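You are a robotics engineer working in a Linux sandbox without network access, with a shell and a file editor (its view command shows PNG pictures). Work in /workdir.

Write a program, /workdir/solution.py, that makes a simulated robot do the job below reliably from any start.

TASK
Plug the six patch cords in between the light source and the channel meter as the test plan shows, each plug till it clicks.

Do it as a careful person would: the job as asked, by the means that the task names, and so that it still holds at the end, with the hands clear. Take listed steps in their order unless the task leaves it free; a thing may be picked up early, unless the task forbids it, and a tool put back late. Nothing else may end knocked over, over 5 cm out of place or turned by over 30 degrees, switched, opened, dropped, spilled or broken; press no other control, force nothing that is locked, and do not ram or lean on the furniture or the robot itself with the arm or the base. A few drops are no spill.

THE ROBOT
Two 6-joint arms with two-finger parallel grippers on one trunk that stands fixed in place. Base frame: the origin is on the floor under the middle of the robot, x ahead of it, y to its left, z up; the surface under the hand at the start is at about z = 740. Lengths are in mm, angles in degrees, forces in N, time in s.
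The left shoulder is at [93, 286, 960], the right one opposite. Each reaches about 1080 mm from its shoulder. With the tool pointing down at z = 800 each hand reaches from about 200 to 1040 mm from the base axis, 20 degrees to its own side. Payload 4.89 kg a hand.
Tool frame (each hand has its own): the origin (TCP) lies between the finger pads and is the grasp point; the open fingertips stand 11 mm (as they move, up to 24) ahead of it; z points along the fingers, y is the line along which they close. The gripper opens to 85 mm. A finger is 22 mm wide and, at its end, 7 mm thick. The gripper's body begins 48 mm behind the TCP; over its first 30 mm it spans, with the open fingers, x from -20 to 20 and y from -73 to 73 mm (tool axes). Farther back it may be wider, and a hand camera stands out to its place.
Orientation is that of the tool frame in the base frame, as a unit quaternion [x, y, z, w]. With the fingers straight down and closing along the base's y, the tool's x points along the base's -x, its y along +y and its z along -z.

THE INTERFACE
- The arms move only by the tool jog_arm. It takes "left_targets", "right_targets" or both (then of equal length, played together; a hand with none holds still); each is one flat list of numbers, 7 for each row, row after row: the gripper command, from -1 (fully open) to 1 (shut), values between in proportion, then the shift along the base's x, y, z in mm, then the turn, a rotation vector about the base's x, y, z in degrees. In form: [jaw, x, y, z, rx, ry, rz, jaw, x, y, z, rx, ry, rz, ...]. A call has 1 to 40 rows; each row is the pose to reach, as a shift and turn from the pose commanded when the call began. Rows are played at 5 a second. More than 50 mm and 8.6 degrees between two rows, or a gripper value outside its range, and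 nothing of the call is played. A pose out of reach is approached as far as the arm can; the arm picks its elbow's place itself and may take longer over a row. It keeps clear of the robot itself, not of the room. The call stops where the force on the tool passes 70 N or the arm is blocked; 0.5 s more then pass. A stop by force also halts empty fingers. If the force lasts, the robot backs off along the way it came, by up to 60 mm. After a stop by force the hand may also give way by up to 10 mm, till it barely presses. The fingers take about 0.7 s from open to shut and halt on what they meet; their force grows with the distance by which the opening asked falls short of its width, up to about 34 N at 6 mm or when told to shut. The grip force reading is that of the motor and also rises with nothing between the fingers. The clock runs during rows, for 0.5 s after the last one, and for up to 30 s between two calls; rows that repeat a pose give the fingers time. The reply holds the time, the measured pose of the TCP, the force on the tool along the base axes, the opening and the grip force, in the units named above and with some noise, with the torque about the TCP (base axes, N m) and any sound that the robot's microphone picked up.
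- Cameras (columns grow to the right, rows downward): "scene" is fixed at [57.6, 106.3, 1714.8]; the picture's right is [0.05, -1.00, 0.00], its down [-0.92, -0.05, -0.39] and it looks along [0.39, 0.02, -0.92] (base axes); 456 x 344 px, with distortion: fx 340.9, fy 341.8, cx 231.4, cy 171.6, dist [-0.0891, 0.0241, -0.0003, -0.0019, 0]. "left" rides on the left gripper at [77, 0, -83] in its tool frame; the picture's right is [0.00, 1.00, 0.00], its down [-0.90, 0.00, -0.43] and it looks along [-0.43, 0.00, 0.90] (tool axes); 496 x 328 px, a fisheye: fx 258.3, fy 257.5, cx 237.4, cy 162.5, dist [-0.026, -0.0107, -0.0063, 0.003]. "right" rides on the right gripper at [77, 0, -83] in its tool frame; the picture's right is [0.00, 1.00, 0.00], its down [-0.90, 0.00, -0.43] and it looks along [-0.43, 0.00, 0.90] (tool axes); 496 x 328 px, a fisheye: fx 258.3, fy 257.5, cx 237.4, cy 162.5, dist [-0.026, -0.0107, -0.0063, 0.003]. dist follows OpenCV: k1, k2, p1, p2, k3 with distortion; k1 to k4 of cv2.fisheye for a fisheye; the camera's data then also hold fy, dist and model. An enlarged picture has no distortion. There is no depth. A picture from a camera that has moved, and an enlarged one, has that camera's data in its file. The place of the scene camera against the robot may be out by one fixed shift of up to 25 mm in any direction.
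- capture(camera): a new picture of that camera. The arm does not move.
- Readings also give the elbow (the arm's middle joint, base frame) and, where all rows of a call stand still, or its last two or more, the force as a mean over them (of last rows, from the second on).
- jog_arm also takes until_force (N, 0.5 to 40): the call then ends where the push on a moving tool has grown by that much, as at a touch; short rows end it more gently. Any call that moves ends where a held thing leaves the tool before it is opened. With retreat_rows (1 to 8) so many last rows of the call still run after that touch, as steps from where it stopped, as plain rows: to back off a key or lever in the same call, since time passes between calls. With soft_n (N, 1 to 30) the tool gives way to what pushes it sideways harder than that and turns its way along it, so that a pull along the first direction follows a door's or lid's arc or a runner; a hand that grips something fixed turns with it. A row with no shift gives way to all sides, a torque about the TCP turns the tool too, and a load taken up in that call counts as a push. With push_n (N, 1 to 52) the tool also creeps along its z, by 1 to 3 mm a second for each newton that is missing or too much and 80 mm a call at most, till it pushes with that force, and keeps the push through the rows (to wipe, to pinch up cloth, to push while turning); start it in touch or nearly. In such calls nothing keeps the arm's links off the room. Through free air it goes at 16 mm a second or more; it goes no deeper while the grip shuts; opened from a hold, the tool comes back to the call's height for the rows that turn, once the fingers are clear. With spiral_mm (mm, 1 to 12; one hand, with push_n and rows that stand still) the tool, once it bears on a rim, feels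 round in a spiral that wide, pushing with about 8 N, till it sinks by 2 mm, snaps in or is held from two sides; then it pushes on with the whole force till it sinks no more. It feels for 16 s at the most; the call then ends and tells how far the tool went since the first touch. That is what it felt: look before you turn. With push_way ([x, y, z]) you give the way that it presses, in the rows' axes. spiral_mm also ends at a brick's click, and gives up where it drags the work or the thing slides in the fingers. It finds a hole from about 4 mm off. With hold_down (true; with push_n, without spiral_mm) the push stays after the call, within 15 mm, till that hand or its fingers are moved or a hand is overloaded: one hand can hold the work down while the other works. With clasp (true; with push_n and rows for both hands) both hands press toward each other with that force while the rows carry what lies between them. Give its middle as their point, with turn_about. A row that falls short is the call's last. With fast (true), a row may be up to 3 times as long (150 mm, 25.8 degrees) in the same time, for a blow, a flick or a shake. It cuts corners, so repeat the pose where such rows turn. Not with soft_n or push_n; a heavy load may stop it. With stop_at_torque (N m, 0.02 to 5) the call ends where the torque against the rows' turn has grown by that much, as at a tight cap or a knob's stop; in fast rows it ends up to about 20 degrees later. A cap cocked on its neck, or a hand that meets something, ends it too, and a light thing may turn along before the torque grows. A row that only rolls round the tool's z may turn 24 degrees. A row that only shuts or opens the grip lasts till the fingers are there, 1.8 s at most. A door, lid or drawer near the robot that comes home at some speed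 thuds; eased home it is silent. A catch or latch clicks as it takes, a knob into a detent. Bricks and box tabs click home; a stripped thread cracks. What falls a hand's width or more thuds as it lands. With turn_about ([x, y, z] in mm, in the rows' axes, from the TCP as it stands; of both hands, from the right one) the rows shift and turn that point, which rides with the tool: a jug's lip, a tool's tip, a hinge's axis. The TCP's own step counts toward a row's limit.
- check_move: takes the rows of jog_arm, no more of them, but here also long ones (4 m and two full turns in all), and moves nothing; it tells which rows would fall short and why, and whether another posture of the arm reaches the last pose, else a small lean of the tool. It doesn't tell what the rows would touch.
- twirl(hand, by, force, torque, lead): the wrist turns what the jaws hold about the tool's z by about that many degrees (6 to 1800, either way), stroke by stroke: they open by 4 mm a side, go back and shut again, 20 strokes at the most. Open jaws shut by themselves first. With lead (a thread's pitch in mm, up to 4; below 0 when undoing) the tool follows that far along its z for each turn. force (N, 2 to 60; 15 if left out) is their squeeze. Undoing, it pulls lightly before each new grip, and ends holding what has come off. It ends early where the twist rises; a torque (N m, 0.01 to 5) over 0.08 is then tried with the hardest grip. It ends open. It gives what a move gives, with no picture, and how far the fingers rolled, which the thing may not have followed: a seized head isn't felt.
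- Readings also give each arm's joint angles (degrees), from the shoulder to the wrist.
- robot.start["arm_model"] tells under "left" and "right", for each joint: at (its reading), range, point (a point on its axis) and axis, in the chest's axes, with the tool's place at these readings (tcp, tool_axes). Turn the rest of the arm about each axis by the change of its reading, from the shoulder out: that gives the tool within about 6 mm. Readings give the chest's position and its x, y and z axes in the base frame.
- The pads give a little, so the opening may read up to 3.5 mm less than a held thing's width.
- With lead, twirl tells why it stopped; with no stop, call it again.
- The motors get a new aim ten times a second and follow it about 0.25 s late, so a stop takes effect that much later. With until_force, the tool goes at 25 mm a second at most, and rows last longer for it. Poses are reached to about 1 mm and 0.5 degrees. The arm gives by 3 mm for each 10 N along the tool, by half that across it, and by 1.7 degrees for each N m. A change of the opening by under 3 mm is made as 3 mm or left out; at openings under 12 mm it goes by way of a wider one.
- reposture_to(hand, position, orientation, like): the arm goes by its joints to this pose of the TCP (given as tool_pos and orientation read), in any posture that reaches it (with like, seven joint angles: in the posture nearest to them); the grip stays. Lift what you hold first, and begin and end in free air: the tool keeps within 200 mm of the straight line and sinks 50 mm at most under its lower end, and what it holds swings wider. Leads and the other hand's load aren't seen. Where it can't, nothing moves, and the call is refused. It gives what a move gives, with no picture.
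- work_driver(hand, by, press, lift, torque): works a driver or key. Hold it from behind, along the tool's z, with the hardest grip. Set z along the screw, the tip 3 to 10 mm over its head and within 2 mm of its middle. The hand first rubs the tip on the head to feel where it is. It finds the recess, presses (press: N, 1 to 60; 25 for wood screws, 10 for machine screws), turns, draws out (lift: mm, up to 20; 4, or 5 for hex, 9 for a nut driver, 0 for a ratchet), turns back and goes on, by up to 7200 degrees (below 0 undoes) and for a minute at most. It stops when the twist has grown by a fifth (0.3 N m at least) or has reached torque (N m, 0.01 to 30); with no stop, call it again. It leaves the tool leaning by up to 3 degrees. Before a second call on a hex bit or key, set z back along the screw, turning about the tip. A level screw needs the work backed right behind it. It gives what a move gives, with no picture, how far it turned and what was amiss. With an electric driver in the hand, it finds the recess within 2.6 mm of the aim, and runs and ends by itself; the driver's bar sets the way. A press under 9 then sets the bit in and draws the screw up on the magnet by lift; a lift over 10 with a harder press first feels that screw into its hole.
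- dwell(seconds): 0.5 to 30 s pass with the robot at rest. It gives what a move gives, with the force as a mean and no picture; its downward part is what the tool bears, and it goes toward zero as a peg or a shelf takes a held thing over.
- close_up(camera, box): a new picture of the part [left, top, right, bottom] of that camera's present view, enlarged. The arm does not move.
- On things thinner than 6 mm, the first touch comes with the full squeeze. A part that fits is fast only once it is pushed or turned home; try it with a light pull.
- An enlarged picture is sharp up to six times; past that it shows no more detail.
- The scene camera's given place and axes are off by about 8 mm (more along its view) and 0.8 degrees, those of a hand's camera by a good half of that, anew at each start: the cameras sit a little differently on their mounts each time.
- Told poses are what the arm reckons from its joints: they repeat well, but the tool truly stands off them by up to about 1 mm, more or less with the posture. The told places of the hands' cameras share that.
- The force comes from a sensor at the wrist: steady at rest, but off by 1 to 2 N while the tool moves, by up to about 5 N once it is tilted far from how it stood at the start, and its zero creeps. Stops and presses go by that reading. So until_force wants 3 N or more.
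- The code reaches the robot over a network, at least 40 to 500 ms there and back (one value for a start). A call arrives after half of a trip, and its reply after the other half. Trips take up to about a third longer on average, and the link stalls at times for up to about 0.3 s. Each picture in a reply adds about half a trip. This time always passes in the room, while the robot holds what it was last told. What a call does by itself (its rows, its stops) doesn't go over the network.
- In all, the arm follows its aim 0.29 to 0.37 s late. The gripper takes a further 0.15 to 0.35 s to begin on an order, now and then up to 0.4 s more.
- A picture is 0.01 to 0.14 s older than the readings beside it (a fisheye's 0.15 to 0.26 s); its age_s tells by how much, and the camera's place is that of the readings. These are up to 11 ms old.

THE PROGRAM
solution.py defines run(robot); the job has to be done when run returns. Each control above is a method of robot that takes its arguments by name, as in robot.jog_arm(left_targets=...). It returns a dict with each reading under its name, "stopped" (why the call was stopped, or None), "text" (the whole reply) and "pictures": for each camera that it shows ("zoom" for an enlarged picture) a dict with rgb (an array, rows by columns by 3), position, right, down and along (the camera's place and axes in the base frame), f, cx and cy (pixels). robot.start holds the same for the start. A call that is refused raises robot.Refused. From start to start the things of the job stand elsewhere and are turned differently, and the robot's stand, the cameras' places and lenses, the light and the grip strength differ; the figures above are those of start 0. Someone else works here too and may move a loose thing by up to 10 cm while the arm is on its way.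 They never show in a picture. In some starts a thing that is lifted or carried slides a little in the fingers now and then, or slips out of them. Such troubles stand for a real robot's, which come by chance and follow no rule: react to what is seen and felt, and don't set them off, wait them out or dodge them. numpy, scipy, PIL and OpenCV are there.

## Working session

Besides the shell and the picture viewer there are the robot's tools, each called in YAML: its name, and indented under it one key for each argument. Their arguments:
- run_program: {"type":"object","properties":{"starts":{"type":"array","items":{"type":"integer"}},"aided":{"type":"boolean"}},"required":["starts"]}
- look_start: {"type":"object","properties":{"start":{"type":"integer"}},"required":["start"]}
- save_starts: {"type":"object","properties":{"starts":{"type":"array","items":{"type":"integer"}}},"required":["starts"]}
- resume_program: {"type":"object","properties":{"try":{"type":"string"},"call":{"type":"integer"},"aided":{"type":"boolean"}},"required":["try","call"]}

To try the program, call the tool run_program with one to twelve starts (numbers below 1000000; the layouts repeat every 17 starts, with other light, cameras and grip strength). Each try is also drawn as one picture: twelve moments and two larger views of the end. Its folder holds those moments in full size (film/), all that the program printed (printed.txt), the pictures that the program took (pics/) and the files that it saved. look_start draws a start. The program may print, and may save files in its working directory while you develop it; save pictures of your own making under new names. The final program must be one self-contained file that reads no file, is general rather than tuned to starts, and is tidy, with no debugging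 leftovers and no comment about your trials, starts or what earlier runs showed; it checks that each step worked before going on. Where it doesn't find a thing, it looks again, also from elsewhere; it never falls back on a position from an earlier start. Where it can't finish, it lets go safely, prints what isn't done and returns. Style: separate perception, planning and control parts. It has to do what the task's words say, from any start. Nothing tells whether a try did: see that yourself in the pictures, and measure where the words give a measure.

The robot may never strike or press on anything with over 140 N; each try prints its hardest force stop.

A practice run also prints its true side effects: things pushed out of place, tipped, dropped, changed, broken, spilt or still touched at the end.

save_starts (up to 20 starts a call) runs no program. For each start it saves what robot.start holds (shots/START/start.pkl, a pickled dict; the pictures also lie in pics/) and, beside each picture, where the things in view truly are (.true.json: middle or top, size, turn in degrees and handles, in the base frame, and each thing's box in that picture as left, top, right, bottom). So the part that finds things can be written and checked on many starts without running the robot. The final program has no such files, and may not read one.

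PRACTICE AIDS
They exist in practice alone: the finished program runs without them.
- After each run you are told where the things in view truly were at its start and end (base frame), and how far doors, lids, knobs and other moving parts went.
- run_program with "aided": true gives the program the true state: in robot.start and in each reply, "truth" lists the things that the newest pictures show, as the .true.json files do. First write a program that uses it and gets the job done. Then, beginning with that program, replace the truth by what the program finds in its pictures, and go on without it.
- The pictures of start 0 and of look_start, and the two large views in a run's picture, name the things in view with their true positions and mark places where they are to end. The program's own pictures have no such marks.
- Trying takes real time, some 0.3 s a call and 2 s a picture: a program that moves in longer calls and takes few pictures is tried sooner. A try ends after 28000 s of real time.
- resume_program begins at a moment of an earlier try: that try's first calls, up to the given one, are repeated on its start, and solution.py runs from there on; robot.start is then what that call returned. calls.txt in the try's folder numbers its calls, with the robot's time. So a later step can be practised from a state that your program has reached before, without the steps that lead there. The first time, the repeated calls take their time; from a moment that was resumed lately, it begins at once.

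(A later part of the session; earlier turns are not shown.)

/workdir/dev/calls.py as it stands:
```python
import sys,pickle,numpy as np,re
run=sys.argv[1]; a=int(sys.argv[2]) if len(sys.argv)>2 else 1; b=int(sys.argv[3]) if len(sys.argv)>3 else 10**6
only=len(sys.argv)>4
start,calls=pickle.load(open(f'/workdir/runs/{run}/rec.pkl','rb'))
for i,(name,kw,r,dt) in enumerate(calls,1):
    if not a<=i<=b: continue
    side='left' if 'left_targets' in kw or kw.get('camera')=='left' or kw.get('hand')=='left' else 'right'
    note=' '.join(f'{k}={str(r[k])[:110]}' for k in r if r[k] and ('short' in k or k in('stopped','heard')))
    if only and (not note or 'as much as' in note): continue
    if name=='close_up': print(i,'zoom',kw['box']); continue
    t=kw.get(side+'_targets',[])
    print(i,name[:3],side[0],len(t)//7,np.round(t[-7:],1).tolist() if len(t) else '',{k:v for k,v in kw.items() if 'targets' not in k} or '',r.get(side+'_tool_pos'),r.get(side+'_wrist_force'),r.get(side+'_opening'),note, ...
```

```bash
cd /workdir && cat src/a_head.py src/m_arm.py src/n_look.py
```

```text
"""Plug six patch cords in between a light source and a channel meter, as the test plan shows.

Lengths are in mm and angles in degrees, in the robot's base frame unless stated otherwise.
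"""
import itertools
from collections import Counter
from contextlib import suppress
from dataclasses import dataclass, field, replace
from functools import cache, cached_property

import cv2
import numpy as np
from scipy import ndimage
from scipy.optimize import least_squares, linear_sum_assignment
from scipy.spatial.transform import Rotation

# ----------------------------------------------------------------------------------------------
# Shapes of the things
# ----------------------------------------------------------------------------------------------
BENCH_Z = 740.0

# An instrument. Its frame: origin in the middle of the socket row, x into the panel, y to the left.
CASE_WIDTH, CASE_DEPTH, CASE_HEIGHT = 250.0, 135.0, 92.0
SOCKET_HEIGHT = 45.0
SOCKET_Z = BENCH_Z + SOCKET_HEIGHT
SOCKET_Y = 36.0 * np.array([2.5, 1.5, 0.5, -0.5, -1.5, -2.5])
BEZEL_HALF, BEZEL_OFFSET = (11.6, 7.4), (0.42, -0.1, -0.12)
RIM_HALF = (7.1, 4.05)

# A plug. Its frame: origin in the middle of the body's front face, x toward the tips, y to the left.
BODY_LENGTH, BODY_HALF = 27.0, (6.87, 5.37)
TIP_LENGTH, TIP_HALF = 11.1, (5.72, 2.65)
BOOT_END = -43.0
RESTING_Z = BENCH_Z + 5.5
CORD_LENGTH = 445.0
PLUG_MIDDLE = np.array([-16.0, 0.0, 0.0])

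HUES = {"orange": 24, "yellow": 48, "green": 135, "aqua": 186, "blue": 221, "violet": 283}
MAT_TONE = np.array([0.985, 1.0, 1.06])

UP = np.array([0.0, 0.0, 1.0])


# ----------------------------------------------------------------------------------------------
# Geometry
# ----------------------------------------------------------------------------------------------
def turn(axes, angles):
    return Rotation.from_euler(axes, angles, degrees=True).as_matrix()


def heading(yaw):
    return np.array([np.cos(np.radians(yaw)), np.sin(np.radians(yaw)), 0.0])


def wrap(angle):
    return (angle + 180.0) % 360.0 - 180.0


def grid(*axes):
    """All combinations of the given coordinates, one to a row."""
    return np.stack(np.meshgrid(*axes, indexing="ij"), -1).reshape(-1, len(axes)).astype(float)


def span(low, high, step):
    return np.linspace(low, high, int(np.ceil((high - low) / step)) + 1)


def placed(points, places, z):
    """Flat points (x, y) laid out at each of the places (x, y, yaw), at the height z."""
    cos, sin = np.cos(np.radians(places[:, 2:])), np.sin(np.radians(places[:, 2:]))
    x = places[:, :1] + cos * points[:, 0] - sin * points[:, 1]
    y = places[:, 1:2] + sin * points[:, 0] + cos * points[:, 1]
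    return np.stack([x, y, np.full_like(x, z)], -1)


@dataclass(eq=False)
class Pose:
    p: np.ndarray
    R: np.ndarray

    def __call__(self, points):
        return np.asarray(points, float) @ self.R.T + self.p

    def __matmul__(self, other):
        return Pose(self(other.p), self.R @ other.R)

    @property
    def inverse(self):
        return Pose(-self.p @ self.R, self.R.T)

    @property
    def yaw(self):
        return float(np.degrees(np.arctan2(self.R[1, 0], self.R[0, 0])))

    @property
    def pitch(self):
        """How far the x axis points up."""
        return float(np.degrees(np.arcsin(self.R[2, 0])))

    def shifted(self, shift):
        return Pose(self.p + shift, self.R)

    def at_height(self, z):
        return Pose(np.append(self.p[:2], z), self.R)

    def nudged(self, shift=(0, 0, 0), twist=(0, 0, 0), pivot=(0, 0, 0)):
        """This pose after a shift and a turn about a pivot, all in its own axes."""
        axes = Rotation.from_rotvec(twist, degrees=True).as_matrix()
        return self @ Pose(np.asarray(shift, float) + pivot - axes @ pivot, axes)


IDENTITY = Pose(np.zeros(3), np.eye(3))


def level_pose(x, y, z, yaw):
    return Pose(np.array([x, y, z], float), turn("z", yaw))


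# ----------------------------------------------------------------------------------------------
# Control: one arm
# ----------------------------------------------------------------------------------------------
FULL_OPENING = 85.0
CLEAR_Z, LIFTED_CORD_Z = BENCH_Z + 150.0, BENCH_Z + 230.0


class Setback(Exception):
    """A step did not work out."""


def require(condition, trouble):
    if not condition:
        raise Setback(trouble)


class Arm:
    """Keeps track of one arm's commanded and measured state, moves it and takes its pictures."""

    def __init__(self, robot, side):
        self.robot, self.side = robot, side
        self.sounds = ""
        self.note(robot.start)
        self.aim = self.pose
        self.jaw = self.opening
        self.lens = robot.start["pictures"][side]
        self.camera = self.pose.inverse @ View(self.lens).told
        self.mount = IDENTITY
        self.gains = np.ones(3)
        self.sight_error = IDENTITY

    def note(self, reply):
        side = self.side
        self.pose = Pose(np.array(reply[f"{side}_tool_pos"], float),
                         Rotation.from_quat(reply[f"{side}_orientation"]).as_matrix())
        self.force = np.array(reply.get(f"{side}_mean force", reply[f"{side}_wrist_force"]), float)
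        self.opening = float(reply[f"{side}_opening"])
        self.sounds += str(reply.get("heard") or "")
        self.stopped = reply.get("stopped")

    def heard(self, sound):
        """Whether that sound has been picked up since this was last asked."""
        picked_up, self.sounds = sound in self.sounds, self.sounds.replace(sound, "")
        return picked_up

    def rows(self, poses):
        jaw = float(np.clip(1 - 2 * self.jaw / FULL_OPENING, -1, 1))
        return [float(value) for pose in poses for value in
                (jaw, *(pose.p - self.aim.p), *Rotation.from_matrix(pose.R @ self.aim.R.T).as_rotvec(degrees=True))]

    def reaches(self, *targets):
        reply = self.robot.check_move(**{f"{self.side}_targets": self.rows(targets)})
        return "fall short" not in reply["text"]

    def move(self, *targets, step=45.0, rest=0, jaw=None, **options):
        """Go through the poses in straight lines. Returns False if the move was stopped on its way."""
        if jaw is not None:
            self.jaw = jaw
        poses, last = [], self.aim
        for target in targets or [self.aim]:
            twist = Rotation.from_matrix(target.R @ last.R.T).as_rotvec()
            count = max(1, int(np.ceil(max(np.linalg.norm(target.p - last.p) / step,
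                                           np.degrees(np.linalg.norm(twist)) / 8.0))))
            poses += [Pose(last.p + (target.p - last.p) * k / count,
                           Rotation.from_rotvec(twist * k / count).as_matrix() @ last.R) for k in range(1, count + 1)]
            last = target
        poses += [last] * rest
        for first in range(0, len(poses), 40):
            part = poses[first:first + 40]
            self.note(self.robot.jog_arm(**{f"{self.side}_targets": self.rows(part)}, **options))
            if self.stopped:
                self.aim = self.halt_on([self.aim] + part) if "row's line" in self.stopped else self.pose
                break
            self.aim = self.pose if "push_n" in options else part[-1]
        astray = Rotation.from_matrix(self.pose.R @ self.aim.R.T).magnitude()
        if np.linalg.norm(self.pose.p - self.aim.p) > 12.0 or np.degrees(astray) > 4.0:
            self.aim = self.pose
            return False
        return not self.stopped

    def feel(self, *targets, limit=7.0, step=8.0, rest=0):
        """Like `move`, but slowly, and it ends at a touch or where a cord comes taut."""
        return self.move(*targets, step=step, rest=rest, until_force=limit)

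    def settle(self, target):
        """Make up for the little by which the tool has missed a pose."""
        for _ in range(2):
            if np.linalg.norm(target.p - self.pose.p) > 0.25:
                self.move(target @ self.pose.inverse @ self.aim, rest=2)

    def travel(self, target, jaw=None):
        """Go as near to a pose as the arm can, by way of a height that is clear of everything."""
        stops = [pose.at_height(CLEAR_Z) for pose in (self.aim, target) if pose.p[2] < CLEAR_Z]
        self.move(*stops, target, rest=1, jaw=jaw)
        require(not self.stopped, "the arm was stopped on its way")
        self.aim = self.pose

    def grip(self, opening):
        self.move(jaw=opening, rest=2)

    def halt_on(self, poses):
        """After a stop the commanded pose lies on the rows' line, as far along as the tool got."""
        best = self.pose
        nearest = 3.0
        for a, b in zip(poses, poses[1:]):
            line = b.p - a.p
            share = np.clip((self.pose.p - a.p) @ line / max(line @ line, 1e-9), 0, 1)
            distance = np.linalg.norm(a.p + share * line - self.pose.p)
            if distance < nearest:
                nearest = distance
                best = Pose(a.p + share * line, a.R if np.allclose(a.R, b.R) else self.pose.R)
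        return best

    def viewpoint(self, target, yaw, dip, distance, raised=0.0):
        """The tool pose whose camera sees `target` from that heading and dip, `raised` above the picture's middle."""
        lean = np.degrees(np.arccos(self.camera.R[2, 2]))
        axes = tool_axes(yaw, 90.0 - dip - lean + raised)
        sight = heading(yaw) * np.cos(np.radians(dip)) - UP * np.sin(np.radians(dip))
        return Pose(np.asarray(target, float) - sight * distance - axes @ (self.camera @ self.mount).p, axes)

    def look(self, points, margin=4):
        """An enlarged picture of the part of the view that holds the points."""
        lens = View(self.lens)
        pixels = lens.pixels((self.pose @ self.camera @ self.mount).inverse(points))
        low, high = pixels.min(axis=0) - margin, pixels.max(axis=0) + margin
        half = np.minimum(np.maximum((high - low) / 2, 41), lens.size / 2 - 1)
        middle = np.clip((low + high) / 2, half, lens.size - 1 - half)
        box = [int(round(v)) for v in (*(middle - half), *(middle + half))]
        reply = self.robot.close_up(camera=self.side, box=box)
        self.sounds += str(reply.get("heard") or "")
        return View({**reply["pictures"]["zoom"], "gains": self.gains}, self.mount)


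# ----------------------------------------------------------------------------------------------
# Control: looking round
# ----------------------------------------------------------------------------------------------
BENCH_MIDDLE = np.array([590.0, 30.0, SOCKET_Z])
SOCKET_ROW = grid([-8, 8], [-112, 112], [-15, 30])
AROUND_PLUG = grid([-55, 25], [-20, 20], [0])


def find_panels(arm):
    """Where the two socket rows are, the left one first."""
    for ahead, yaw, dip, distance in [(0, 0, 48, 400), (0, 0, 35, 400), (80, 12, 42, 420), (-60, -12, 55, 420)]:
        middle = BENCH_MIDDLE + [ahead, 0, 0]
        arm.travel(arm.viewpoint(middle, yaw, dip, distance, 5), FULL_OPENING)
        arm.gains = arm.look(middle + grid([-220, -120], [-120, 120], [-SOCKET_HEIGHT])).gains_from_mat()
        views = [arm.look(middle + grid([-130, 130], [y - 140, y + 140], [0])) for y in (-260, 0, 260)]
        rows = find_rows(views, middle, (150, 320), span(-18, 18, 1.5), 2)
        dbg("rows", *[a for pose, scores in rows for a in (pose.p, pose.yaw, scores)])  #DBG
        if all(np.median(scores) > 0.15 for _, scores in rows):
            return sorted((pose for pose, _ in rows), key=lambda pose: -pose.p[1])
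    raise Setback("the two instruments were not found")


def study_panel(arm, panel):
    """Calibrate the arm's camera on a panel. Returns the panel's exact pose and its labels."""
    views = []
    for yaw, dip, distance in [(0, 62, 230), (35, 45, 230), (20, 28, 240), (-20, 28, 240), (-35, 45, 230), (0, 40, 200)]:
        pose = arm.viewpoint(panel.p, panel.yaw + yaw, dip, distance, 4)
        if views:
            require(arm.move(pose, rest=1) or not arm.stopped, "the arm was stopped on its way")
        else:
            arm.travel(pose, FULL_OPENING)
            arm.gains = arm.look(panel(grid([-85, -25], [-50, 50], [-SOCKET_HEIGHT]))).gains_from_mat()
            dbg("gains", arm.side, arm.gains)  #DBG
        views.append(arm.look(panel(SOCKET_ROW)))
    found = calibrate(views, panel)
    require(found is not None, "the camera could not be calibrated")
    arm.mount, panel = found
    last = View(views[-1].picture, arm.mount)
    panel, share = refine_panel([last], panel, [0.5, 0.5, 0, 0, 0, 0.2], reaches=(1.0,))
    dbg("cal", arm.side, arm.mount.p, euler(arm.mount), panel.p, panel.yaw, share)  #DBG
    require(share > 0.4, "the instrument has moved")
    return panel, read_labels(last, panel)


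def read_card(arm, middle, labels):
    centre = middle + CARD_PLACE + [20, 0, 35]
    for aside, dip, distance in [(0, 28, 440), (0, 35, 520), (-80, 22, 460), (80, 22, 460)]:
        arm.travel(arm.viewpoint(centre + [0, aside, 0], 0, dip, distance, 10), FULL_OPENING)
        plan = read_plan(arm.look(centre + grid([0], [aside - 240, aside + 240], [-130, 130])), middle, labels)
        if plan:
            return plan
    raise Setback("the test plan could not be read")


def locate_panel(arm, scene, index, hiding=()):
    """Measure a panel anew from where the arm is. Returns how far it has moved."""
    old = scene.panels[index]
    hiding = [*hiding, *scene.seated()]
    slack = [3, 3, 0, 0, 0, 2]
    view = arm.look(old(grid([-8, 8], [-108, 108], [-14, 14])))
    near, _ = find_rows([view], old.p, (8, 8), old.yaw + span(-4, 4, 1))[0]
    panel, share = max((refine_panel([view], guess, slack, hiding) for guess in (old, near)), key=lambda fit: fit[1])
    if share < 0.4 or not row_ends(view, panel):
        view = arm.look(old(grid([-110, 110], [-220, 220], [0])))
        far, _ = find_rows([view], old.p, (110, 110), old.yaw + span(-30, 30, 1.5))[0]
        panel, share = refine_panel([arm.look(far(SOCKET_ROW))], far, slack)
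    dbg("panel", index, (old.inverse @ panel).p, panel.yaw - old.yaw, share)  #DBG
    require(share > 0.3, "an instrument is not where it was")
    scene.panels[index] = panel
    return np.linalg.norm(panel(SOCKET_ROW) - old(SOCKET_ROW), axis=1).max()


def plugs_in(view, mask, colour):
    plugs = find_plugs(view, colour, mask)
    for plug in plugs:
        zone = plug.pose(PLUG_MIDDLE + np.pad(finger_zone(WORK_OPENING, 1.5), ((0, 0), (0, 1))))
        plug.cluttered = view.sample(clutter_layer(view, plug, mask, 3.0), zone).mean() > 0.02
    return plugs


def look_over_bench(arm, scene):
    """Find the loose plugs and chart the cords. For a plug that is missing, look again from other places."""
    middle = np.array([scene.middle[0] - 105, scene.middle[1], BENCH_Z])
    way = 1 if arm.pose.p[1] > middle[1] else -1
    views, masks, found = [], [], []

    def credible(plug):
        return plug.score > 0.8 or plug.score > 0.45 and not any(
            other.colour == plug.colour and np.linalg.norm(other.middle - plug.middle) < 15 for other in scene.mistaken)

    for y, dip in [(250, 84), (0, 84), (-250, 84), (-150, 68), (150, 68)]:
        arm.travel(arm.viewpoint(middle + [0, way * y, 0], 0, dip, 520, 14), FULL_OPENING)
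        views.append(arm.look(middle + grid([-215, 215], [way * y - 200, way * y + 200], [0]), 0))
        masks.append(views[-1].clear_of(scene.cases() + scene.seated(), 2))
        found += [plug for colour in HUES if scene.waiting(colour) for plug in plugs_in(views[-1], masks[-1], colour)]
        plugs = list(filter(credible, distinct(found)))
        scene.loose = [plug for colour in HUES for plug in [p for p in plugs if p.colour == colour][:len(scene.waiting(colour))]]
        if len(views) >= 3 and len(scene.loose) == len(scene.plan) - len(scene.plugged):
            break
    scene.chart = Chart(views[:3], masks[:3], middle[:2] - [215, 450], middle[:2] + [215, 450])
    dbg("overview", " ".join(f"{p.colour[:2]}{p.score:.2f}/{p.cluttered:.1f}({p.middle[0]:.0f},{p.middle[1]:.0f},{p.pose.yaw:.0f})" for p in scene.loose), "views", len(views))  #DBG


def look_from_above(arm, scene, plug):
    """A close view from above, and the plug as it shows in it."""
    for yaw, dip in [(0, 84), (np.copysign(25, plug.pose.yaw + 1e-6), 70)]:
        arm.travel(arm.viewpoint(plug.middle, -yaw, dip, 240, 14), WORK_OPENING)
        view = arm.look(plug.middle + grid([-65, 65], [-65, 65], [0]))
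        for seen in find_plugs(view, plug.colour, view.clear_of(scene.cases() + scene.seated(), 2)):
            if np.linalg.norm(seen.middle - plug.middle) < 20 and seen.score > 0.5:
                dbg("above", seen.middle, euler(seen.pose), seen.score)  #DBG
                return view, seen
    scene.mistaken.append(plug)
    raise Setback("no plug is seen there")


def look_from_behind(arm, scene, above, plug, hover):
    """A second view, from over a grip, tells how the plug lies."""
    arm.travel(hover)
    seen = measure_lying(above, arm.look(plug.pose(AROUND_PLUG)), plug)
    dbg("behind", seen.middle, euler(seen.pose), seen.score, seen.lies_flat)  #DBG
    if seen.score < 0.3:
        scene.mistaken.append(plug)
        raise Setback("the plug is not where it was seen")
    return seen


def look_at_panel(arm, scene, index, dip=58):
    panel = scene.panels[index]
    arm.travel(arm.viewpoint(panel([-15, 0, 0]), panel.yaw, dip, 230, 6), FULL_OPENING)
    locate_panel(arm, scene, index)


def look_at_seats(arm, scene, index, seated_gap):
    """How far the right plug stands out of each socket of a panel, or None. What is amiss gets a second look."""
    gaps = dict.fromkeys(socket for socket in sorted(scene.plan) if socket[0] == index)
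    for dip in (58, 72, 45):
        doubtful = [socket for socket, gap in gaps.items() if gap is None or gap >= seated_gap]
        if dip != 58 and not scene.plugged.intersection(doubtful):
            break
        look_at_panel(arm, scene, index, dip)
        for socket in doubtful:
            seat = scene.seat(socket)
            gap = measure_gap(arm.look(seat(grid([-52, 4], [-12, 12], [-5, 5]))), scene.plan[socket], seat)
            gaps[socket] = min((value for value in (gap, gaps[socket]) if value is not None), default=None)
    return gaps
```

```bash
cd /workdir && cat src/h_plan.py
```

```text
# ----------------------------------------------------------------------------------------------
# Planning: the hand and the scene
# ----------------------------------------------------------------------------------------------
FINGER_REACH, FINGER_HALF_WIDTH, FINGER_THICKNESS = 23.8, 11.0, 7.0
WORK_OPENING, TIGHT_OPENING = 22.0, 18.0
TILTS, MOST_YAW = (15.0, 9.0, 22.0, 27.0), 115.0
GRIP_CLEARANCE, COMB_CLEARANCE, HOVER_HEIGHT = 0.9, 4.5, 60.0
CASE = grid([0, CASE_DEPTH], [-CASE_WIDTH / 2, CASE_WIDTH / 2], [-SOCKET_HEIGHT, CASE_HEIGHT - SOCKET_HEIGHT])
PLUG_HULL = slab([BOOT_END, TIP_LENGTH], BODY_HALF)


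def tool_axes(yaw, tilt, roll=0.0):
    """Fingers down and leaning `tilt` forward along the heading `yaw`; the camera is behind them."""
    return turn("ZYX", [yaw, -tilt, roll]) @ np.diag([-1.0, 1.0, -1.0])


def grip_at(point, axes, clearance=GRIP_CLEARANCE, depth=4.0):
    """The tool pose whose fingers reach `depth` past a point, or less where they come too near the bench."""
    lowest = abs(axes[2, 0]) * FINGER_HALF_WIDTH + abs(axes[2, 1]) * (TIGHT_OPENING / 2 + FINGER_THICKNESS)
    room = (point[2] - lowest - BENCH_Z - clearance) / -axes[2, 2]
    return Pose(point + axes[:, 2] * (min(depth, room) - FINGER_REACH), axes)


@cache
def hand_points(opening):
    """Points that fill the fingers, their links, the gripper's body and the camera, in tool axes."""
    half = opening / 2
    layers = [(FINGER_REACH, 10, FINGER_HALF_WIDTH, half + FINGER_THICKNESS, 4), (10, -15, 12, half + 17, 6),
              (-15, -35, 20, half + 32, 10), (-35, -78, 20, 68, 12), (-78, -160, 45, 60, 15)]
    parts = [grid(span(-x, x, step), span(-y, y, step), span(back, front, step)) for front, back, x, y, step in layers]
    return np.vstack(parts + [grid(span(50, 100, 15), span(-45, 45, 15), span(-110, -65, 15))])


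@dataclass
class Grip:
    """Where the tool takes a thing, and how wide the fingers are open on the way there."""
    pose: Pose
    opening: float
    crowded: bool = False
    skew: float = 0.0

    @property
    def hover(self):
        return self.pose.shifted(UP * HOVER_HEIGHT)


@dataclass
class Scene:
    """What is known of the bench. A socket is a pair: the panel's index and the place in its row."""
    panels: list = field(default_factory=list)
    plan: dict = field(default_factory=dict)
    plugged: set = field(default_factory=set)
    loose: list = field(default_factory=list)
    mistaken: list = field(default_factory=list)
    pinched: list = field(default_factory=list)
    chart: Chart = None

    @property
    def middle(self):
        return np.mean([panel.p for panel in self.panels], axis=0)

    def seat(self, socket):
        return self.panels[socket[0]].nudged([0, SOCKET_Y[socket[1]], 0])

    def sockets(self, colour):
        return [socket for socket in sorted(self.plan) if self.plan[socket] == colour]

    def waiting(self, colour):
        return [socket for socket in self.sockets(colour) if socket not in self.plugged]

    def anchor(self, colour):
        """The pose of a cord's plugged end, if it has one."""
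        return next((self.seat(socket) for socket in self.sockets(colour) if socket in self.plugged), None)

    def others(self, plug):
        return [other for other in self.loose if plug is None or other.colour != plug.colour
                or np.linalg.norm(other.middle - plug.middle) > 11.0]

    def other_end(self, plug):
        """The pose of the plug at the other end of the cord, if it is known."""
        return next((other.pose for other in self.others(plug) if other.colour == plug.colour), self.anchor(plug.colour))

    def cases(self):
        return [panel(CASE) for panel in self.panels]

    def seated(self):
        return [self.seat(socket)(part) for socket in self.plugged for part in (BODY, BOOT)]

    def collides(self, tool, opening, loose=()):
        """Whether the hand, come down from above to this pose, meets an instrument or a plug."""
        points = tool(hand_points(opening))
        things = [(panel, CASE, 3.0) for panel in self.panels]
        things += [(self.seat(socket), part, 1.5) for socket in self.plugged for part in (BODY, BOOT)]
        things += [(plug.pose, part, 0.3) for plug in loose for part in (TIPS, BODY, BOOT)]
        for pose, corners, margin in things:
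            local = level_pose(*pose.p, pose.yaw).inverse(points)
            if np.any(np.all(local < corners.max(axis=0) + margin, axis=1)
                      & np.all(local[:, :2] > corners.min(axis=0)[:2] - margin, axis=1)):
                return True
        return points[:, 2].min() < BENCH_Z - 1.5

    def room(self, points):
        """How far points lie in front of the nearer of the two panels."""
        return np.min([-panel.inverse(points)[..., 0] for panel in self.panels], axis=0)


# ----------------------------------------------------------------------------------------------
# Planning: which plug goes where, and in what order
# ----------------------------------------------------------------------------------------------
def cord_line(one, other):
    """Roughly how a cord comes to lie between two plug poses: a V whose legs leave them straight."""
    roots = [pose([BOOT_END - 35, 0, 0])[:2] for pose in (one, other)]
    chord = roots[1] - roots[0]
    width = np.linalg.norm(chord) + 1e-6
    back = np.array([-abs(chord[1]), chord[0] * np.sign(chord[1])]) / width
    apex = (roots[0] + roots[1]) / 2 + back * np.sqrt(max((CORD_LENGTH - 90) ** 2 - width ** 2, 0)) / 2
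    corners = [one.p[:2], roots[0], apex, roots[1], other.p[:2]]
    return np.vstack([np.linspace(a, b, 30) for a, b in zip(corners, corners[1:])])


def crossing(start, goal, other_end):
    """From 0 to 1: how surely a plug that is brought from `start` to `goal` passes its cord's other end."""
    return ramp((goal[..., 1] - other_end[1]) * np.sign(start[1] - other_end[1]), 25.0, -10.0)


def entanglement(chart, plugs):
    """For each two loose plugs, from 0 to 1: how surely lifting the first drags the second, whose cord lies on top."""
    legs = [chart.trace_from(plug.colour, plug.pose, 210.0)[:, :2] for plug in plugs]
    crossings = cache(chart.crossings)

    def nearness(leg, points):
        apart = np.linalg.norm(leg - points[:, None, :2], axis=-1)
        return (apart.min(axis=1) < 7.0) * ramp(apart.argmin(axis=1) * chart.STRIDE, 250.0, 50.0)

    drags = np.zeros((len(plugs), len(plugs)))
    for (i, lower), (j, upper) in itertools.permutations(enumerate(plugs), 2):
        if lower.colour != upper.colour:
            points = crossings(upper.colour, lower.colour)
            drags[i, j] = np.sort(nearness(legs[i], points) * np.maximum(nearness(legs[j], points), 0.35))[-2:].sum() / 2
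    return drags


def choose_task(scene, hindrance):
    """The plug and socket to do next: the first step of the cheapest order.

    It costs to take a plug that is covered or hemmed in by then, to pull its cord from under a loose one, to strain
    the cord, and to cross it over its own loose end, which would twist that onto its edge.
    """
    plugs, drags = scene.loose, entanglement(scene.chart, scene.loose).tolist()
    spots = np.reshape([plug.pose([PLUG_MIDDLE, [BOOT_END - 15, 0, 0]])[:, :2] for plug in plugs], (-1, 2, 2))

    @cache
    def covering(socket, end):
        """How much each plug is covered by the cord from a socket to another, or to the loose plug of that index."""
        line = (cord_line(scene.seat(socket), scene.seat(end)) if end in scene.plan
                else cord_line(scene.seat(socket), plugs[end].pose)[:60])
        cover = ramp(np.linalg.norm(line[:, None, None] - spots, axis=-1).min(axis=0), 36.0, 16.0) @ [0.7, 0.3]
        return cover * [plug.colour != scene.plan[socket] for plug in plugs] * (1.0 if end in scene.plan else 1.4)

    @cache
    def hemming(socket):
        taken = replace(scene, plugged=scene.plugged | {socket}, loose=[])
        return np.array([np.linalg.norm(plug.middle - scene.seat(socket).p) < 130.0 and not insertion_grips(taken, plug, [0])
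                         and bool(insertion_grips(scene, plug, [0])) for plug in plugs])

    @cache
    def own_cost(index, socket, partner):
        start, goal = plugs[index].middle, scene.seat(socket).p
        if partner is None:
            other = next(other for other in scene.sockets(scene.plan[socket]) if other != socket)
            return 0.3 * crossing(start, goal, scene.seat(other).p)
        strain = ramp(np.linalg.norm(goal - plugs[partner].middle), 260.0, 400.0)
        return 1.5 * strain + 2.5 * crossing(start, goal, plugs[partner].pose.p) + 3.0 * hemming(socket)[partner]

    def options(left, waiting):
        """The steps (plug's index, socket, whole cost, own cost) that are open in a state."""
        cover, hemmed, begun = np.zeros(len(plugs)), np.zeros(len(plugs), bool), 0
        ends = {colour: [i for i in left if plugs[i].colour == colour] for colour in HUES}
        for colour, pair in pairs.items():
            taken = [socket for socket in pair if socket not in waiting]
            begun += len(taken) == 1
            if taken and len(taken + ends[colour]) > 1:
                cover += covering(*(taken + ends[colour])[:2])
            for socket in taken:
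                hemmed |= hemming(socket)
        burden = (cover + 0.5 * cover ** 2 + 3.0 * hemmed + 0.1 * begun).tolist()
        for index in left:
            partner = next((j for j in ends[plugs[index].colour] if j != index), None)
            for socket in waiting.intersection(pairs[plugs[index].colour]):
                own = own_cost(index, socket, partner)
                yield index, socket, own + burden[index] + 2.5 * sum(drags[index][j] for j in left), own

    @cache
    def least_cost(left, waiting):
        steps = list(options(left, waiting))
        steps = [option for option in steps if option[3] < 2.5] or steps
        return min((cost + least_cost(left - {i}, waiting - {socket}) for i, socket, cost, _ in steps), default=0.0)

    pairs = {colour: scene.sockets(colour) for colour in HUES}
    left, waiting = frozenset(range(len(plugs))), frozenset(scene.plan) - scene.plugged
    tasks = [(cost + least_cost(left - {i}, waiting - {socket}) + hindrance(plugs[i], socket), plugs[i], socket)
             for i, socket, cost, _ in options(left, waiting)]
    dbg("costs", " ".join(f"{p.colour[:2]}{p.middle[1]:.0f}>{s[0]}{s[1]}:{c:.2f}" for c, p, s in sorted(tasks, key=lambda t: t[0])[:6]), "drags", " ".join(f"{plugs[i].colour[:2]}{plugs[i].middle[1]:.0f}<{plugs[j].colour[:2]}{plugs[j].middle[1]:.0f}:{drags[i][j]:.1f}" for i in left for j in left if drags[i][j] > 0.1))  #DBG
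    return min(tasks, key=lambda task: task[0])[1:] if tasks else (None, None)


# ----------------------------------------------------------------------------------------------
# Planning: grips, ways in, and places to lay a plug down
# ----------------------------------------------------------------------------------------------
def plug_grips(scene, plug, attitudes, skew=0.0):
    """Those of the grips (yaw, tilt, roll) on a plug's body for which there is room; clear of loose plugs first."""
    poses = [grip_at(plug.middle, tool_axes(yaw + skew, tilt, roll)) for yaw, tilt, roll in attitudes
             if abs(yaw + skew) <= MOST_YAW]
    grips = [Grip(pose, opening, scene.collides(pose, opening, scene.others(plug)), skew)
             for opening in np.array([WORK_OPENING, TIGHT_OPENING]) + 0.42 * abs(skew)
             for pose in poses if not scene.collides(pose, opening)]
    return sorted(grips, key=lambda grip: grip.crowded)


def insertion_grips(scene, plug, skews=(0, 17, -17)):
    """The grips that an insertion needs: on the narrow sides, with the camera on the cord's side.

    Where there is no room for a square one, the fingers come askew and turn the plug as they shut.
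    """
    if plug.on_edge:
        return []
    pitch = np.clip(plug.pose.pitch, -20, 10)
    roll = np.clip(plug.roll - np.clip(plug.roll, -20, 20), -15, 15)
    attitudes = [(plug.pose.yaw, tilt + pitch, roll) for tilt in TILTS]
    return next(filter(None, (plug_grips(scene, plug, attitudes, skew) for skew in skews)), [])


def shifting_grips(scene, plug):
    """Grips from either end, good enough to lay a plug down elsewhere."""
    yaws = [wrap(plug.pose.yaw + back) for back in (0, 180)]
    return plug_grips(scene, plug, [(yaw, tilt, 0) for yaw in yaws for tilt in (5, 15, 30, -15)])


def finger_zone(opening, step):
    """The patch of bench, about a plug's middle, onto which the fingers come down."""
    half = opening / 2 + FINGER_THICKNESS + 1.5
    return grid(span(-15, 14, step), span(-half, half, step))


def plan_approach(scene, view, clutter, plug, grip, attempt):
    """Waypoints (tool pose, opening) to just above a grip, such that no cord gets between the fingers.

    Where cords or plugs are in the way, the fingers come down behind them and comb them off over the tips.
    Or they come down shut beside the cords, skim in over the plug and spread them. Attempts take turns at these.
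    """
    frame = level_pose(*plug.middle, plug.pose.yaw + grip.skew)
    upright = grip_at(plug.middle, tool_axes(grip.pose.yaw + 180, 0.0), COMB_CLEARANCE, 1.0)
    skim = grip.pose.at_height(grip_at(plug.middle, grip.pose.R, depth=0.0).p[2] + (12.0 if plug.on_edge else 9.7))

    def free(offsets, opening):
        places = np.column_stack([frame(offsets)[:, :2], np.full(len(offsets), frame.yaw)])
        zone = placed(finger_zone(opening, 1.5), places, RESTING_Z + 6.0)
        return offsets[view.sample(clutter, zone, outside=1.0).max(axis=1) < 0.5]

    def at(pose, offset, rise=0.0):
        return pose.shifted(frame.R @ offset + UP * rise)

    direct = [(grip.hover, grip.opening)]
    if len(free(np.zeros((1, 3)), grip.opening)) and not grip.crowded:
        return direct
    routes = []
    behind = grid(span(-48, -6, 3), [0], [0])
    for opening, extra in ((grip.opening, 0.0), (0.0, 6.0)):
        for offset in free(behind, opening)[::-2]:
            for pose, slant in ((upright, 0.0), (grip.pose.shifted(UP * (COMB_CLEARANCE - GRIP_CLEARANCE)), 3.0)):
                stops = [(at(pose, offset, HOVER_HEIGHT), opening), (at(pose, offset, 5.0), opening)]
                stops += [(stop, grip.opening) for stop in (at(pose, offset), at(pose, [18, 0, 0]), grip.pose.shifted(UP * 4))]
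                routes.append((extra + slant - 0.3 * offset[0] + 60 * (attempt % 2), stops))
    for offset in free(grid(span(-42, 42, 3), span(-42, 42, 3), [0]), 0.0):
        stops = [(at(skim, offset, HOVER_HEIGHT - 10), 0.0), (at(skim, offset), 0.0), (skim, 0.0), (skim, grip.opening)]
        routes.append((2 * np.hypot(1.5 * offset[0], offset[1]) + 8 + 100 * grip.crowded, stops))
    for _, route in sorted(routes, key=lambda route: route[0])[:80]:
        if not any(scene.collides(*stop, scene.others(plug) if k < 3 else ()) for k, stop in enumerate(route)):
            return route
    return direct


def is_crossed(view, clutter, plug):
    """Whether a cord lies across a plug's body or tips."""
    top = plug.pose(grid(span(-BODY_LENGTH, TIP_LENGTH + 3, 1.0), span(-9, 9, 1.0), [BODY_HALF[1]]))
    return bool(np.any(view.sample(clutter, top) > 0.5))


def landing_costs(scene, places, but):
    """How ill each (x, y, yaw) suits as a new place for a plug's middle: cords, instruments and edges count."""
    taken = np.max(list(scene.chart.layers.values()), axis=0)
    if but is not None:
        taken = taken * (np.linalg.norm(scene.chart.cells[..., :2] - but.middle[:2], axis=-1) > 18.0)
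    crowd = scene.chart.read(taken, placed(grid(span(-30, 30, 3), span(-27, 27, 3)), places, BENCH_Z)).mean(axis=1)
    middles = placed(np.zeros((1, 2)), places, BENCH_Z)[:, 0]
    room = scene.room(middles)
    return (12 * crowd + 4 * ramp(room, 85, 40) + 3 * ramp(room, 150, 260) + 3 * ramp(middles[:, 0], 420, 330)
            + 4 * ramp(np.abs(middles[:, 1] - scene.middle[1]), 300, 360) + 2 * ramp(np.abs(wrap(places[:, 2])), 30, 130))


def plan_landings(scene, plug, held, rolls):
    """Tool poses, best first, that lay a plug down in the open, with its cord in a wide and untwisted bend."""
    yaw = np.sign(plug.pose.yaw) * (180.0 - MOST_YAW) if held.R[0, 0] > 0 else 0.0
    places = grid(span(-300, -40, 10), span(-380, 380, 10), [yaw]) + [*scene.middle[:2], 0]
    moved = np.linalg.norm(places[:, :2] - plug.middle[:2], axis=1)
    costs = landing_costs(scene, places, plug) + moved / 300 + ramp(moved, 70, 40)
    end = scene.other_end(plug)
    if end is not None:
        width = 200.0 if scene.anchor(plug.colour) else 60.0
        costs += 1.5 * ramp(np.abs(places[:, 1] - end.p[1]), width, 0) + 0.7 * crossing(plug.middle, places, end.p)
        costs += 6 * ramp(np.linalg.norm(places[:, :2] - end.p[:2], axis=1), 290, 380)
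    for roll in rolls:
        for x, y, _ in places[np.argsort(costs)[:60:3]]:
            tool = level_pose(x, y, RESTING_Z, yaw).nudged(-PLUG_MIDDLE, [roll, 0, 0]) @ held.inverse
            tool = tool.shifted(UP * max(BENCH_Z + 0.5 - tool(hand_points(WORK_OPENING))[:, 2].min(), 0.0))
            if not scene.collides(tool, WORK_OPENING, scene.others(plug)):
                yield tool


def cord_places(scene, colour, plug):
    """Places (x, y, yaw away from the plug) to pinch the cord of a plug that may be unseen, and their distances from it."""
    chart, anchor = scene.chart, scene.anchor(colour)
    if plug is not None:
        places = chart.trace_from(colour, plug.pose, 250.0)
    elif anchor is not None:
        places = chart.trace_from(colour, anchor, CORD_LENGTH)[:int(150 / chart.STRIDE):-1] + [0, 0, 180]
    else:
        places = chart.trace(colour, [*chart.bight(colour), 90.0], CORD_LENGTH / 2)[::-1] + [0, 0, 180]
    stretch = placed(grid(span(-9, 9, 3), [0]), places, BENCH_Z)
    seen = chart.read(ndimage.maximum_filter(chart.layers[colour], 2), stretch).mean(axis=1) > 0.6
    if plug is not None:
        places[0], seen[0] = [*plug.pose([BOOT_END + 2, 0, 0])[:2], plug.pose.yaw + 180], True
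    return places[seen], np.flatnonzero(seen) * chart.STRIDE


def cord_grip(scene, place, plug):
    """A grip on a cord that lies at a place (x, y, yaw), as square to it as there is room for; or None."""
    point, yaw = np.append(place[:2], BENCH_Z + 1.5), (place[2] + 90) % 180 - 90
    for skew, tilt in itertools.product((0, 20, -20, 40, -40), (0, 12, 25)):
        grip = Grip(grip_at(point, tool_axes(yaw + skew, tilt), -1.0), 16.0 + 0.42 * abs(skew), skew=skew)
        if not scene.collides(grip.pose, grip.opening, scene.others(plug)):
            return grip
    return None


def stray_strands(scene, colour, place, grip):
    """From 0 to 1: how surely a pinch takes in more than the one strand. Cords arch high behind plugged ends."""
    zone = placed(finger_zone(grip.opening, 1.5), place[None] + [0, 0, grip.skew], BENCH_Z)[0]
    aside = np.abs(level_pose(*place[:2], BENCH_Z, place[2]).inverse(zone)[:, 1]) > 8.0
    seen = [scene.chart.read(layer, zone[aside] if name == colour else zone).max() for name, layer in scene.chart.layers.items()]
    arches = [scene.seat(socket)(grid(span(-115, -40, 5), [0], [-SOCKET_HEIGHT])) for socket in scene.plugged]
    return max(seen + [ramp(np.linalg.norm(arch[:, None] - zone, axis=-1).min(), 10, 2) for arch in arches])


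def plan_drags(scene, colour, plug):
    """Ways to draw a plug into the open by its cord, best first: the grip on the cord and the shift."""
    anchor = scene.anchor(colour)
    pulls = grid(np.arange(-180, 180, 15), [40, 60, 80, 100, 125, 150])
    shifts = np.array([heading(yaw) * length for yaw, length in pulls])
    drags = []
    for place, length in zip(*cord_places(scene, colour, plug)):
        point, grip = np.append(place[:2], BENCH_Z + 1.5), cord_grip(scene, place, plug)
        if grip is None:
            continue
        awkward = 3 * stray_strands(scene, colour, place, grip) + abs(grip.skew) / 60 + length / 50
        awkward += sum(2 * ramp(np.linalg.norm(grip.pose.p - tried), 30, 10) for tried in scene.pinched)
        # The plug follows the fingers on a leash, and turns toward them as it goes.
        middle = plug.middle if plug is not None else point - heading(place[2]) * length
        leash = middle - (point + shifts)
        distance = np.linalg.norm(leash[:, :2], axis=1)
        ends = point + shifts + leash * np.minimum((length + 27) / distance, 1.0)[:, None]
        costs = landing_costs(scene, np.column_stack([ends[:, :2], np.degrees(np.arctan2(leash[:, 1], leash[:, 0]))]), plug)
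        costs += 3 * ramp(distance - length - 27, 35, 0) + 3 * ramp(np.abs(wrap(pulls[:, 0] - place[2])), 50, 120)
        costs += 9 * (scene.room(point + shifts) < 75) + 9 * (scene.room(point + shifts) > 290) + pulls[:, 1] / 200
        if anchor is not None:
            costs += 9 * (np.linalg.norm(point + shifts - anchor([BOOT_END, 0, 0]), axis=1) > CORD_LENGTH - length - 50)
        drags.append((costs.min() + awkward, grip, shifts[np.argmin(costs)]))
    return [(grip, shift) for _, grip, shift in sorted(drags, key=lambda drag: drag[0])]
```

```bash
cd /workdir && python3 dev/calls.py runs/017_start49 268 296; awk '$1>=245 && $1<=300' runs/017_start49/log.txt | cut -c1-260; cat runs/017_start49/printed.txt; ls runs/017_start49/film
```

```text
 249 overview or1.00/0.0(452,253,-2) ye1.00/0.0(461,-296,6) ye1.00/0.0(454,-248,6) gr1.00/0.0(423,-19,4) aq0.90/0.0(406,66,-48) vi1.00/0.0(477,-117,-24) views 3
 249 costs gr-19>04:4.72 ye-248>10:5.80 aq66>12:6.31 vi-117>03:7.17 ye-296>10:8.13 ye-248>01:8.58 drags gr-19<vi-117:0.2 vi-117<gr-19:0.3
 249 ===== green (0, 4) try 1
 252 above [424.35 -18.91 745.50] [4.00 0.00 0.00] 1.00
 254 behind [423.92 -18.70 745.50] [3.65 0.00 0.00] 0.74 True
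 255 route 1 [] grip [-176.35 15.00 -180.00] 22.00
 258 down [-0.54 -0.34 0.06] [-0.07 -0.70 -0.29] False
 259 closed 13.60
 261 free 0.00 False
 261 gripped [-0.28 0.12 0.00] 0.83 err [-0.63 0.00 0.26] [0.00 1.45 0.00]
 262 carried 13.60 [-0.68 -0.88 -0.93]  None
 263 panel 0 [-0.35 -0.20 0.00] -0.04 0.91
 266 held back [479.20 85.30 860.80] [-0.20 -0.80 -0.50] 
 267 shed
 271 carried 13.60 [-0.14 -1.18 -0.82]  None
 272 panel 0 [0.16 0.24 0.00] 0.16 0.96
 274 inhand [0.33 -0.24 0.26] [0.00 0.68 0.00] 0.65 slide [0.75 0.41 0.30]
 276 inhand [-1.60 0.19 1.16] [0.00 0.97 0.00] 0.62 slide [0.06 0.01 0.07]
 276 socket [0.00 -0.23 0.02] 0.54
 279 start [-12.95 -0.03 0.26] [-0.09 0.45 0.13]
 280   push [-8.00 -0.14 0.21] [-5.54 -0.01 1.05]  False
 281   push [0.27 -0.25 0.07] [-16.96 0.95 3.32] snap False
 291 overview or1.00/0.0(456,253,8) ye1.00/0.0(461,-296,6) ye1.00/0.0(455,-248,8) aq0.67/1.0(522,212,-118) vi0.96/1.0(428,36,-116) views 3
 291 costs vi36>03:4.17 ye-248>10:4.94 or253>13:6.97 aq212>12:7.28 ye-296>10:7.29 ye-248>01:7.62 drags or253<vi36:0.4
 291 ===== violet (0, 3) try 1
 294 above [428.26 35.70 745.50] [-116.00 0.00 0.00] 1.00
 296 behind [428.27 35.85 750.71] [-113.89 15.85 -3.65] 0.64 False
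 297 route 5 [([-7.0, -0.0, 2.0], 0.0)] grip [66.11 -0.85 -180.00] 22.00
 300 SETBACK something is in the fingers' way
Not done: the yellow cord is not in socket 2 from the left on the left instrument; the plug is not where it was seen.
Not done: the violet cord is not in socket 4 from the left on the left instrument; something is in the fingers' way.
Not done: the yellow cord is not in socket 1 from the left on the right instrument; the plug is not where it was seen.
Not done: the aqua cord is not in socket 3 from the left on the right instrument; it was not got to.
Not done: the orange cord is not in socket 4 from the left on the right instrument; the cord holds the plug back.
real 2976 s, in calls 2827 s
00_0s.png
01_45s.png
02_89s.png
03_144s.png
04_244s.png
05_366s.png
06_587s.png
07_767s.png
08_955s.png
09_1180s.png
10_1393s.png
11_1709s.pngTraceback (most recent call last):
  File "/workdir/dev/calls.py", line 4, in <module>
    start,calls=pickle.load(open(f'/workdir/runs/{run}/rec.pkl','rb'))
                            ~~~~^^^^^^^^^^^^^^^^^^^^^^^^^^^^^^^^^^^^^
FileNotFoundError: [Errno 2] No such file or directory: '/workdir/runs/runs/017_start49/rec.pkl'
```

```bash
cd /workdir && python3 dev/calls.py 017_start49 260 300 | cut -c1-240; cat dev/calls.py dev/show.py
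```

```text
260 jog l 2 [1.0, 0.0, 0.0, 5.0, 0.0, 0.0, 0.0]  [417.7, -19.4, 771.8] [0.1, -0.5, -0.7] 13.6  3s
261 zoom [197, 150, 279, 267]
262 jog l 23 [1.0, 85.0, 105.0, 89.5, 0.0, -0.1, -3.8] {'until_force': 7.0} [502.6, 85.4, 861.1] [-0.8, -0.8, -0.9] 13.6  55s
263 zoom [162, 146, 426, 228]
264 jog l 9 [1.0, 1.6, -0.2, -55.0, 0.0, -0.0, -0.0] {'until_force': 7.0} [504.6, 86.0, 806.2] [-0.2, -0.5, -0.2] 13.6  16s
265 zoom [197, 149, 279, 267]
266 jog l 7 [1.0, -24.9, 0.0, 55.0, 0.0, 0.0, 0.0] {'until_force': 7.0} [479.2, 85.3, 860.8] [-0.2, -0.8, -0.5] 13.6  16s
267 jog l 1 [1.0, 0.0, 0.0, 0.0, 0.0, 0.0, 0.0] {'until_force': 7.0} [479.2, 85.3, 860.8] [-0.1, -0.9, -0.7] 13.6  1s
268 jog l 9 [1.0, 18.1, -0.1, -2.4, 0.1, 45.0, 0.0] {'until_force': 7.0} [498.1, 85.1, 858.7] [-0.1, 1.9, 0.0] 13.6  12s
269 jog l 15 [1.0, -33.5, 0.1, -10.6, -0.3, -95.0, 0.0] {'until_force': 7.0} [464.0, 85.3, 848.4] [-0.9, -1.5, -1.8] 13.6  20s
270 jog l 8 [1.0, 15.4, -0.0, 12.9, 0.2, 50.0, 0.0] {'until_force': 7.0} [479.2, 85.6, 861.0] [-0.6, -0.7, -0.3] 13.6  13s
271 jog l 5 [1.0, 22.9, 0.0, 0.0, 0.0, 0.0, 0.0] {'until_force': 8.0} [502.0, 85.8, 860.5] [-0.1, -1.1, -0.9] 13.6  10s
272 zoom [161, 147, 426, 229]
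273 jog l 9 [1.0, 2.3, 0.1, -55.0, -0.0, -0.0, 0.2] {'until_force': 7.0} [504.2, 85.7, 806.1] [-0.2, -1.1, -0.1] 13.6  19s
274 zoom [197, 149, 279, 267]
275 jog l 3 [1.0, -0.6, 0.2, -0.5, 0.0, -0.7, 0.0] {'until_force': 7.0} [504.1, 85.6, 805.5] [-0.3, -0.8, -0.3] 13.6  6s
276 zoom [197, 151, 279, 267]
277 jog l 5 [1.0, 10.0, -0.2, 0.0, 0.0, 0.0, 0.0] {'until_force': 7.0} [514.0, 85.8, 805.2] [-0.6, -0.9, -0.8] 13.6  11s
278 jog l 3 [1.0, 0.6, 0.1, 0.5, 0.2, 0.2, 0.1]  [515.0, 85.7, 805.5] [-0.2, -0.7, -0.5] 13.6  6s
279 jog l 3 [1.0, -0.4, 0.2, 0.2, -0.3, 0.0, -0.4]  [514.9, 85.9, 806.1] [-0.3, -1.0, -0.7] 13.6  6s
280 jog l 8 [1.0, 7.0, 0.0, 0.0, 0.0, 0.0, 0.0] {'until_force': np.float64(9.0)} [519.8, 85.9, 806.0] [-6.2, -1.0, 0.2] 13.6  11s
281 jog l 12 [1.0, 12.0, 0.0, 0.0, 0.0, 0.0, 0.0] {'until_force': np.float64(17.459978072988303)} [528.2, 85.8, 806.0] [-17.3, 0.0, 2.7] 13.6 heard=snap 16s
282 jog l 2 [1.0, -5.6, -0.0, 0.0, 0.0, 0.0, 0.0]  [528.0, 85.8, 805.8] [-1.6, -0.9, -0.8] 13.6  6s
283 jog l 3 [0.5, 0.0, 0.0, 0.0, 0.0, 0.0, 0.0]  [527.9, 85.7, 805.8] [-0.9, -1.0, 0.1] 22.3  7s
284 jog l 4 [0.5, -5.3, 0.1, 25.0, 0.0, 0.0, 0.0] {'until_force': 10.0} [522.5, 86.5, 831.3] [0.1, -1.2, -0.2] 22.3  8s
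285 jog l 5 [0.5, 0.0, 0.0, 58.7, 0.0, 0.0, 0.0] {'until_force': 5.0} [522.5, 85.2, 888.8] [-1.2, -2.9, -2.8] 22.0  19s
286 jog l 9 [-1.0, -68.8, 164.6, 274.3, 0.1, 21.0, 0.3]  [454.1, 250.5, 1163.8] [0.5, -0.1, -0.2] 85.3 heard=pop 18s
287 zoom [143, 5, 336, 195]
288 jog l 7 [-1.0, -0.1, -249.5, 0.5, 0.0, 0.2, 0.0]  [453.9, 0.7, 1164.9] [0.1, 0.5, -0.4] 85.3  5s
289 zoom [143, 5, 335, 195]
290 jog l 7 [-1.0, 0.1, -249.7, -0.6, -0.1, 0.0, 0.0]  [453.8, -248.6, 1164.3] [0.5, 0.7, 0.2] 85.3  2s
291 zoom [143, 5, 335, 195]
292 che l 5 [-1.0, 74.7, 370.4, -358.1, 0.0, -20.5, 0.1]  None None None  1s
293 jog l 10 [0.5, 18.1, 284.6, -273.0, 0.0, 0.0, 0.0]  [472.0, 36.1, 891.0] [0.3, -0.2, 0.5] 22.0  2s
294 zoom [165, 30, 313, 170]
295 jog l 16 [0.5, -42.8, 5.2, -64.3, -17.8, -15.2, -97.7]  [428.7, 41.6, 826.5] [0.2, -0.1, 0.7] 22.0  3s
296 zoom [195, 78, 293, 190]
297 che l 5 [0.5, 100.4, 80.2, -22.4, 0.2, -0.2, 99.0]  None None None  1s
298 jog l 3 [1.0, 0.0, 0.0, 0.0, 0.0, 0.0, 0.0]  [428.9, 41.6, 826.7] [0.3, -0.1, 0.6] 0.0  1s
299 jog l 3 [1.0, 2.0, -0.3, 7.0, 14.4, -4.5, -15.0] {'until_force': 7.0} [431.3, 41.2, 833.8] [-0.2, 0.0, -0.3] 0.0  1s
300 jog l 7 [1.0, 0.0, 0.0, -55.0, 0.0, -0.0, -0.0] {'until_force': 7.0} [430.6, 41.2, 810.6] [-1.2, 1.2, 0.8] 0.0 stopped=stopped in row 5 (left hand): the force on the tool changed by as much as was asked; the commanded pose now li 2s
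import sys,pickle,numpy as np,re
run=sys.argv[1]; a=int(sys.argv[2]) if len(sys.argv)>2 else 1; b=int(sys.argv[3]) if len(sys.argv)>3 else 10**6
only=len(sys.argv)>4
start,calls=pickle.load(open(f'/workdir/runs/{run}/rec.pkl','rb'))
for i,(name,kw,r,dt) in enumerate(calls,1):
    if not a<=i<=b: continue
    side='left' if 'left_targets' in kw or kw.get('camera')=='left' or kw.get('hand')=='left' else 'right'
    note=' '.join(f'{k}={str(r[k])[:110]}' for k in r if r[k] and ('short' in k or k in('stopped','heard')))
    if only and (not note or 'as much as' in note): continue
    if name=='close_up': print(i,'zoom',kw['box']); continue
    t=kw.get(side+'_targets',[])
    print(i,name[:3],side[0],len(t)//7,np.round(t[-7:],1).tolist() if len(t) else '',{k:v for k,v in kw.items() if 'targets' not in k} or '',r.get(side+'_tool_pos'),r.get(side+'_wrist_force'),r.get(side+'_opening'),note,f'{dt:.0f}s')
import sys; sys.path.insert(0,'/workdir/dev'); exec(open('/workdir/dev/lib.py').read())
if os.path.exists('/workdir/v/a.png'): os.remove('/workdir/v/a.png')
r=Rec(sys.argv[1]); ids=[]
for a in sys.argv[4:]:
    ids+=list(range(int(a.split('-')[0]),int(a.split('-')[-1])+1))
r.show(ids,int(sys.argv[2]),float(sys.argv[3]))
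print(len(r.idx),len(r.files),[i for i in r.idx if r.pic(i) is None][:30])
```

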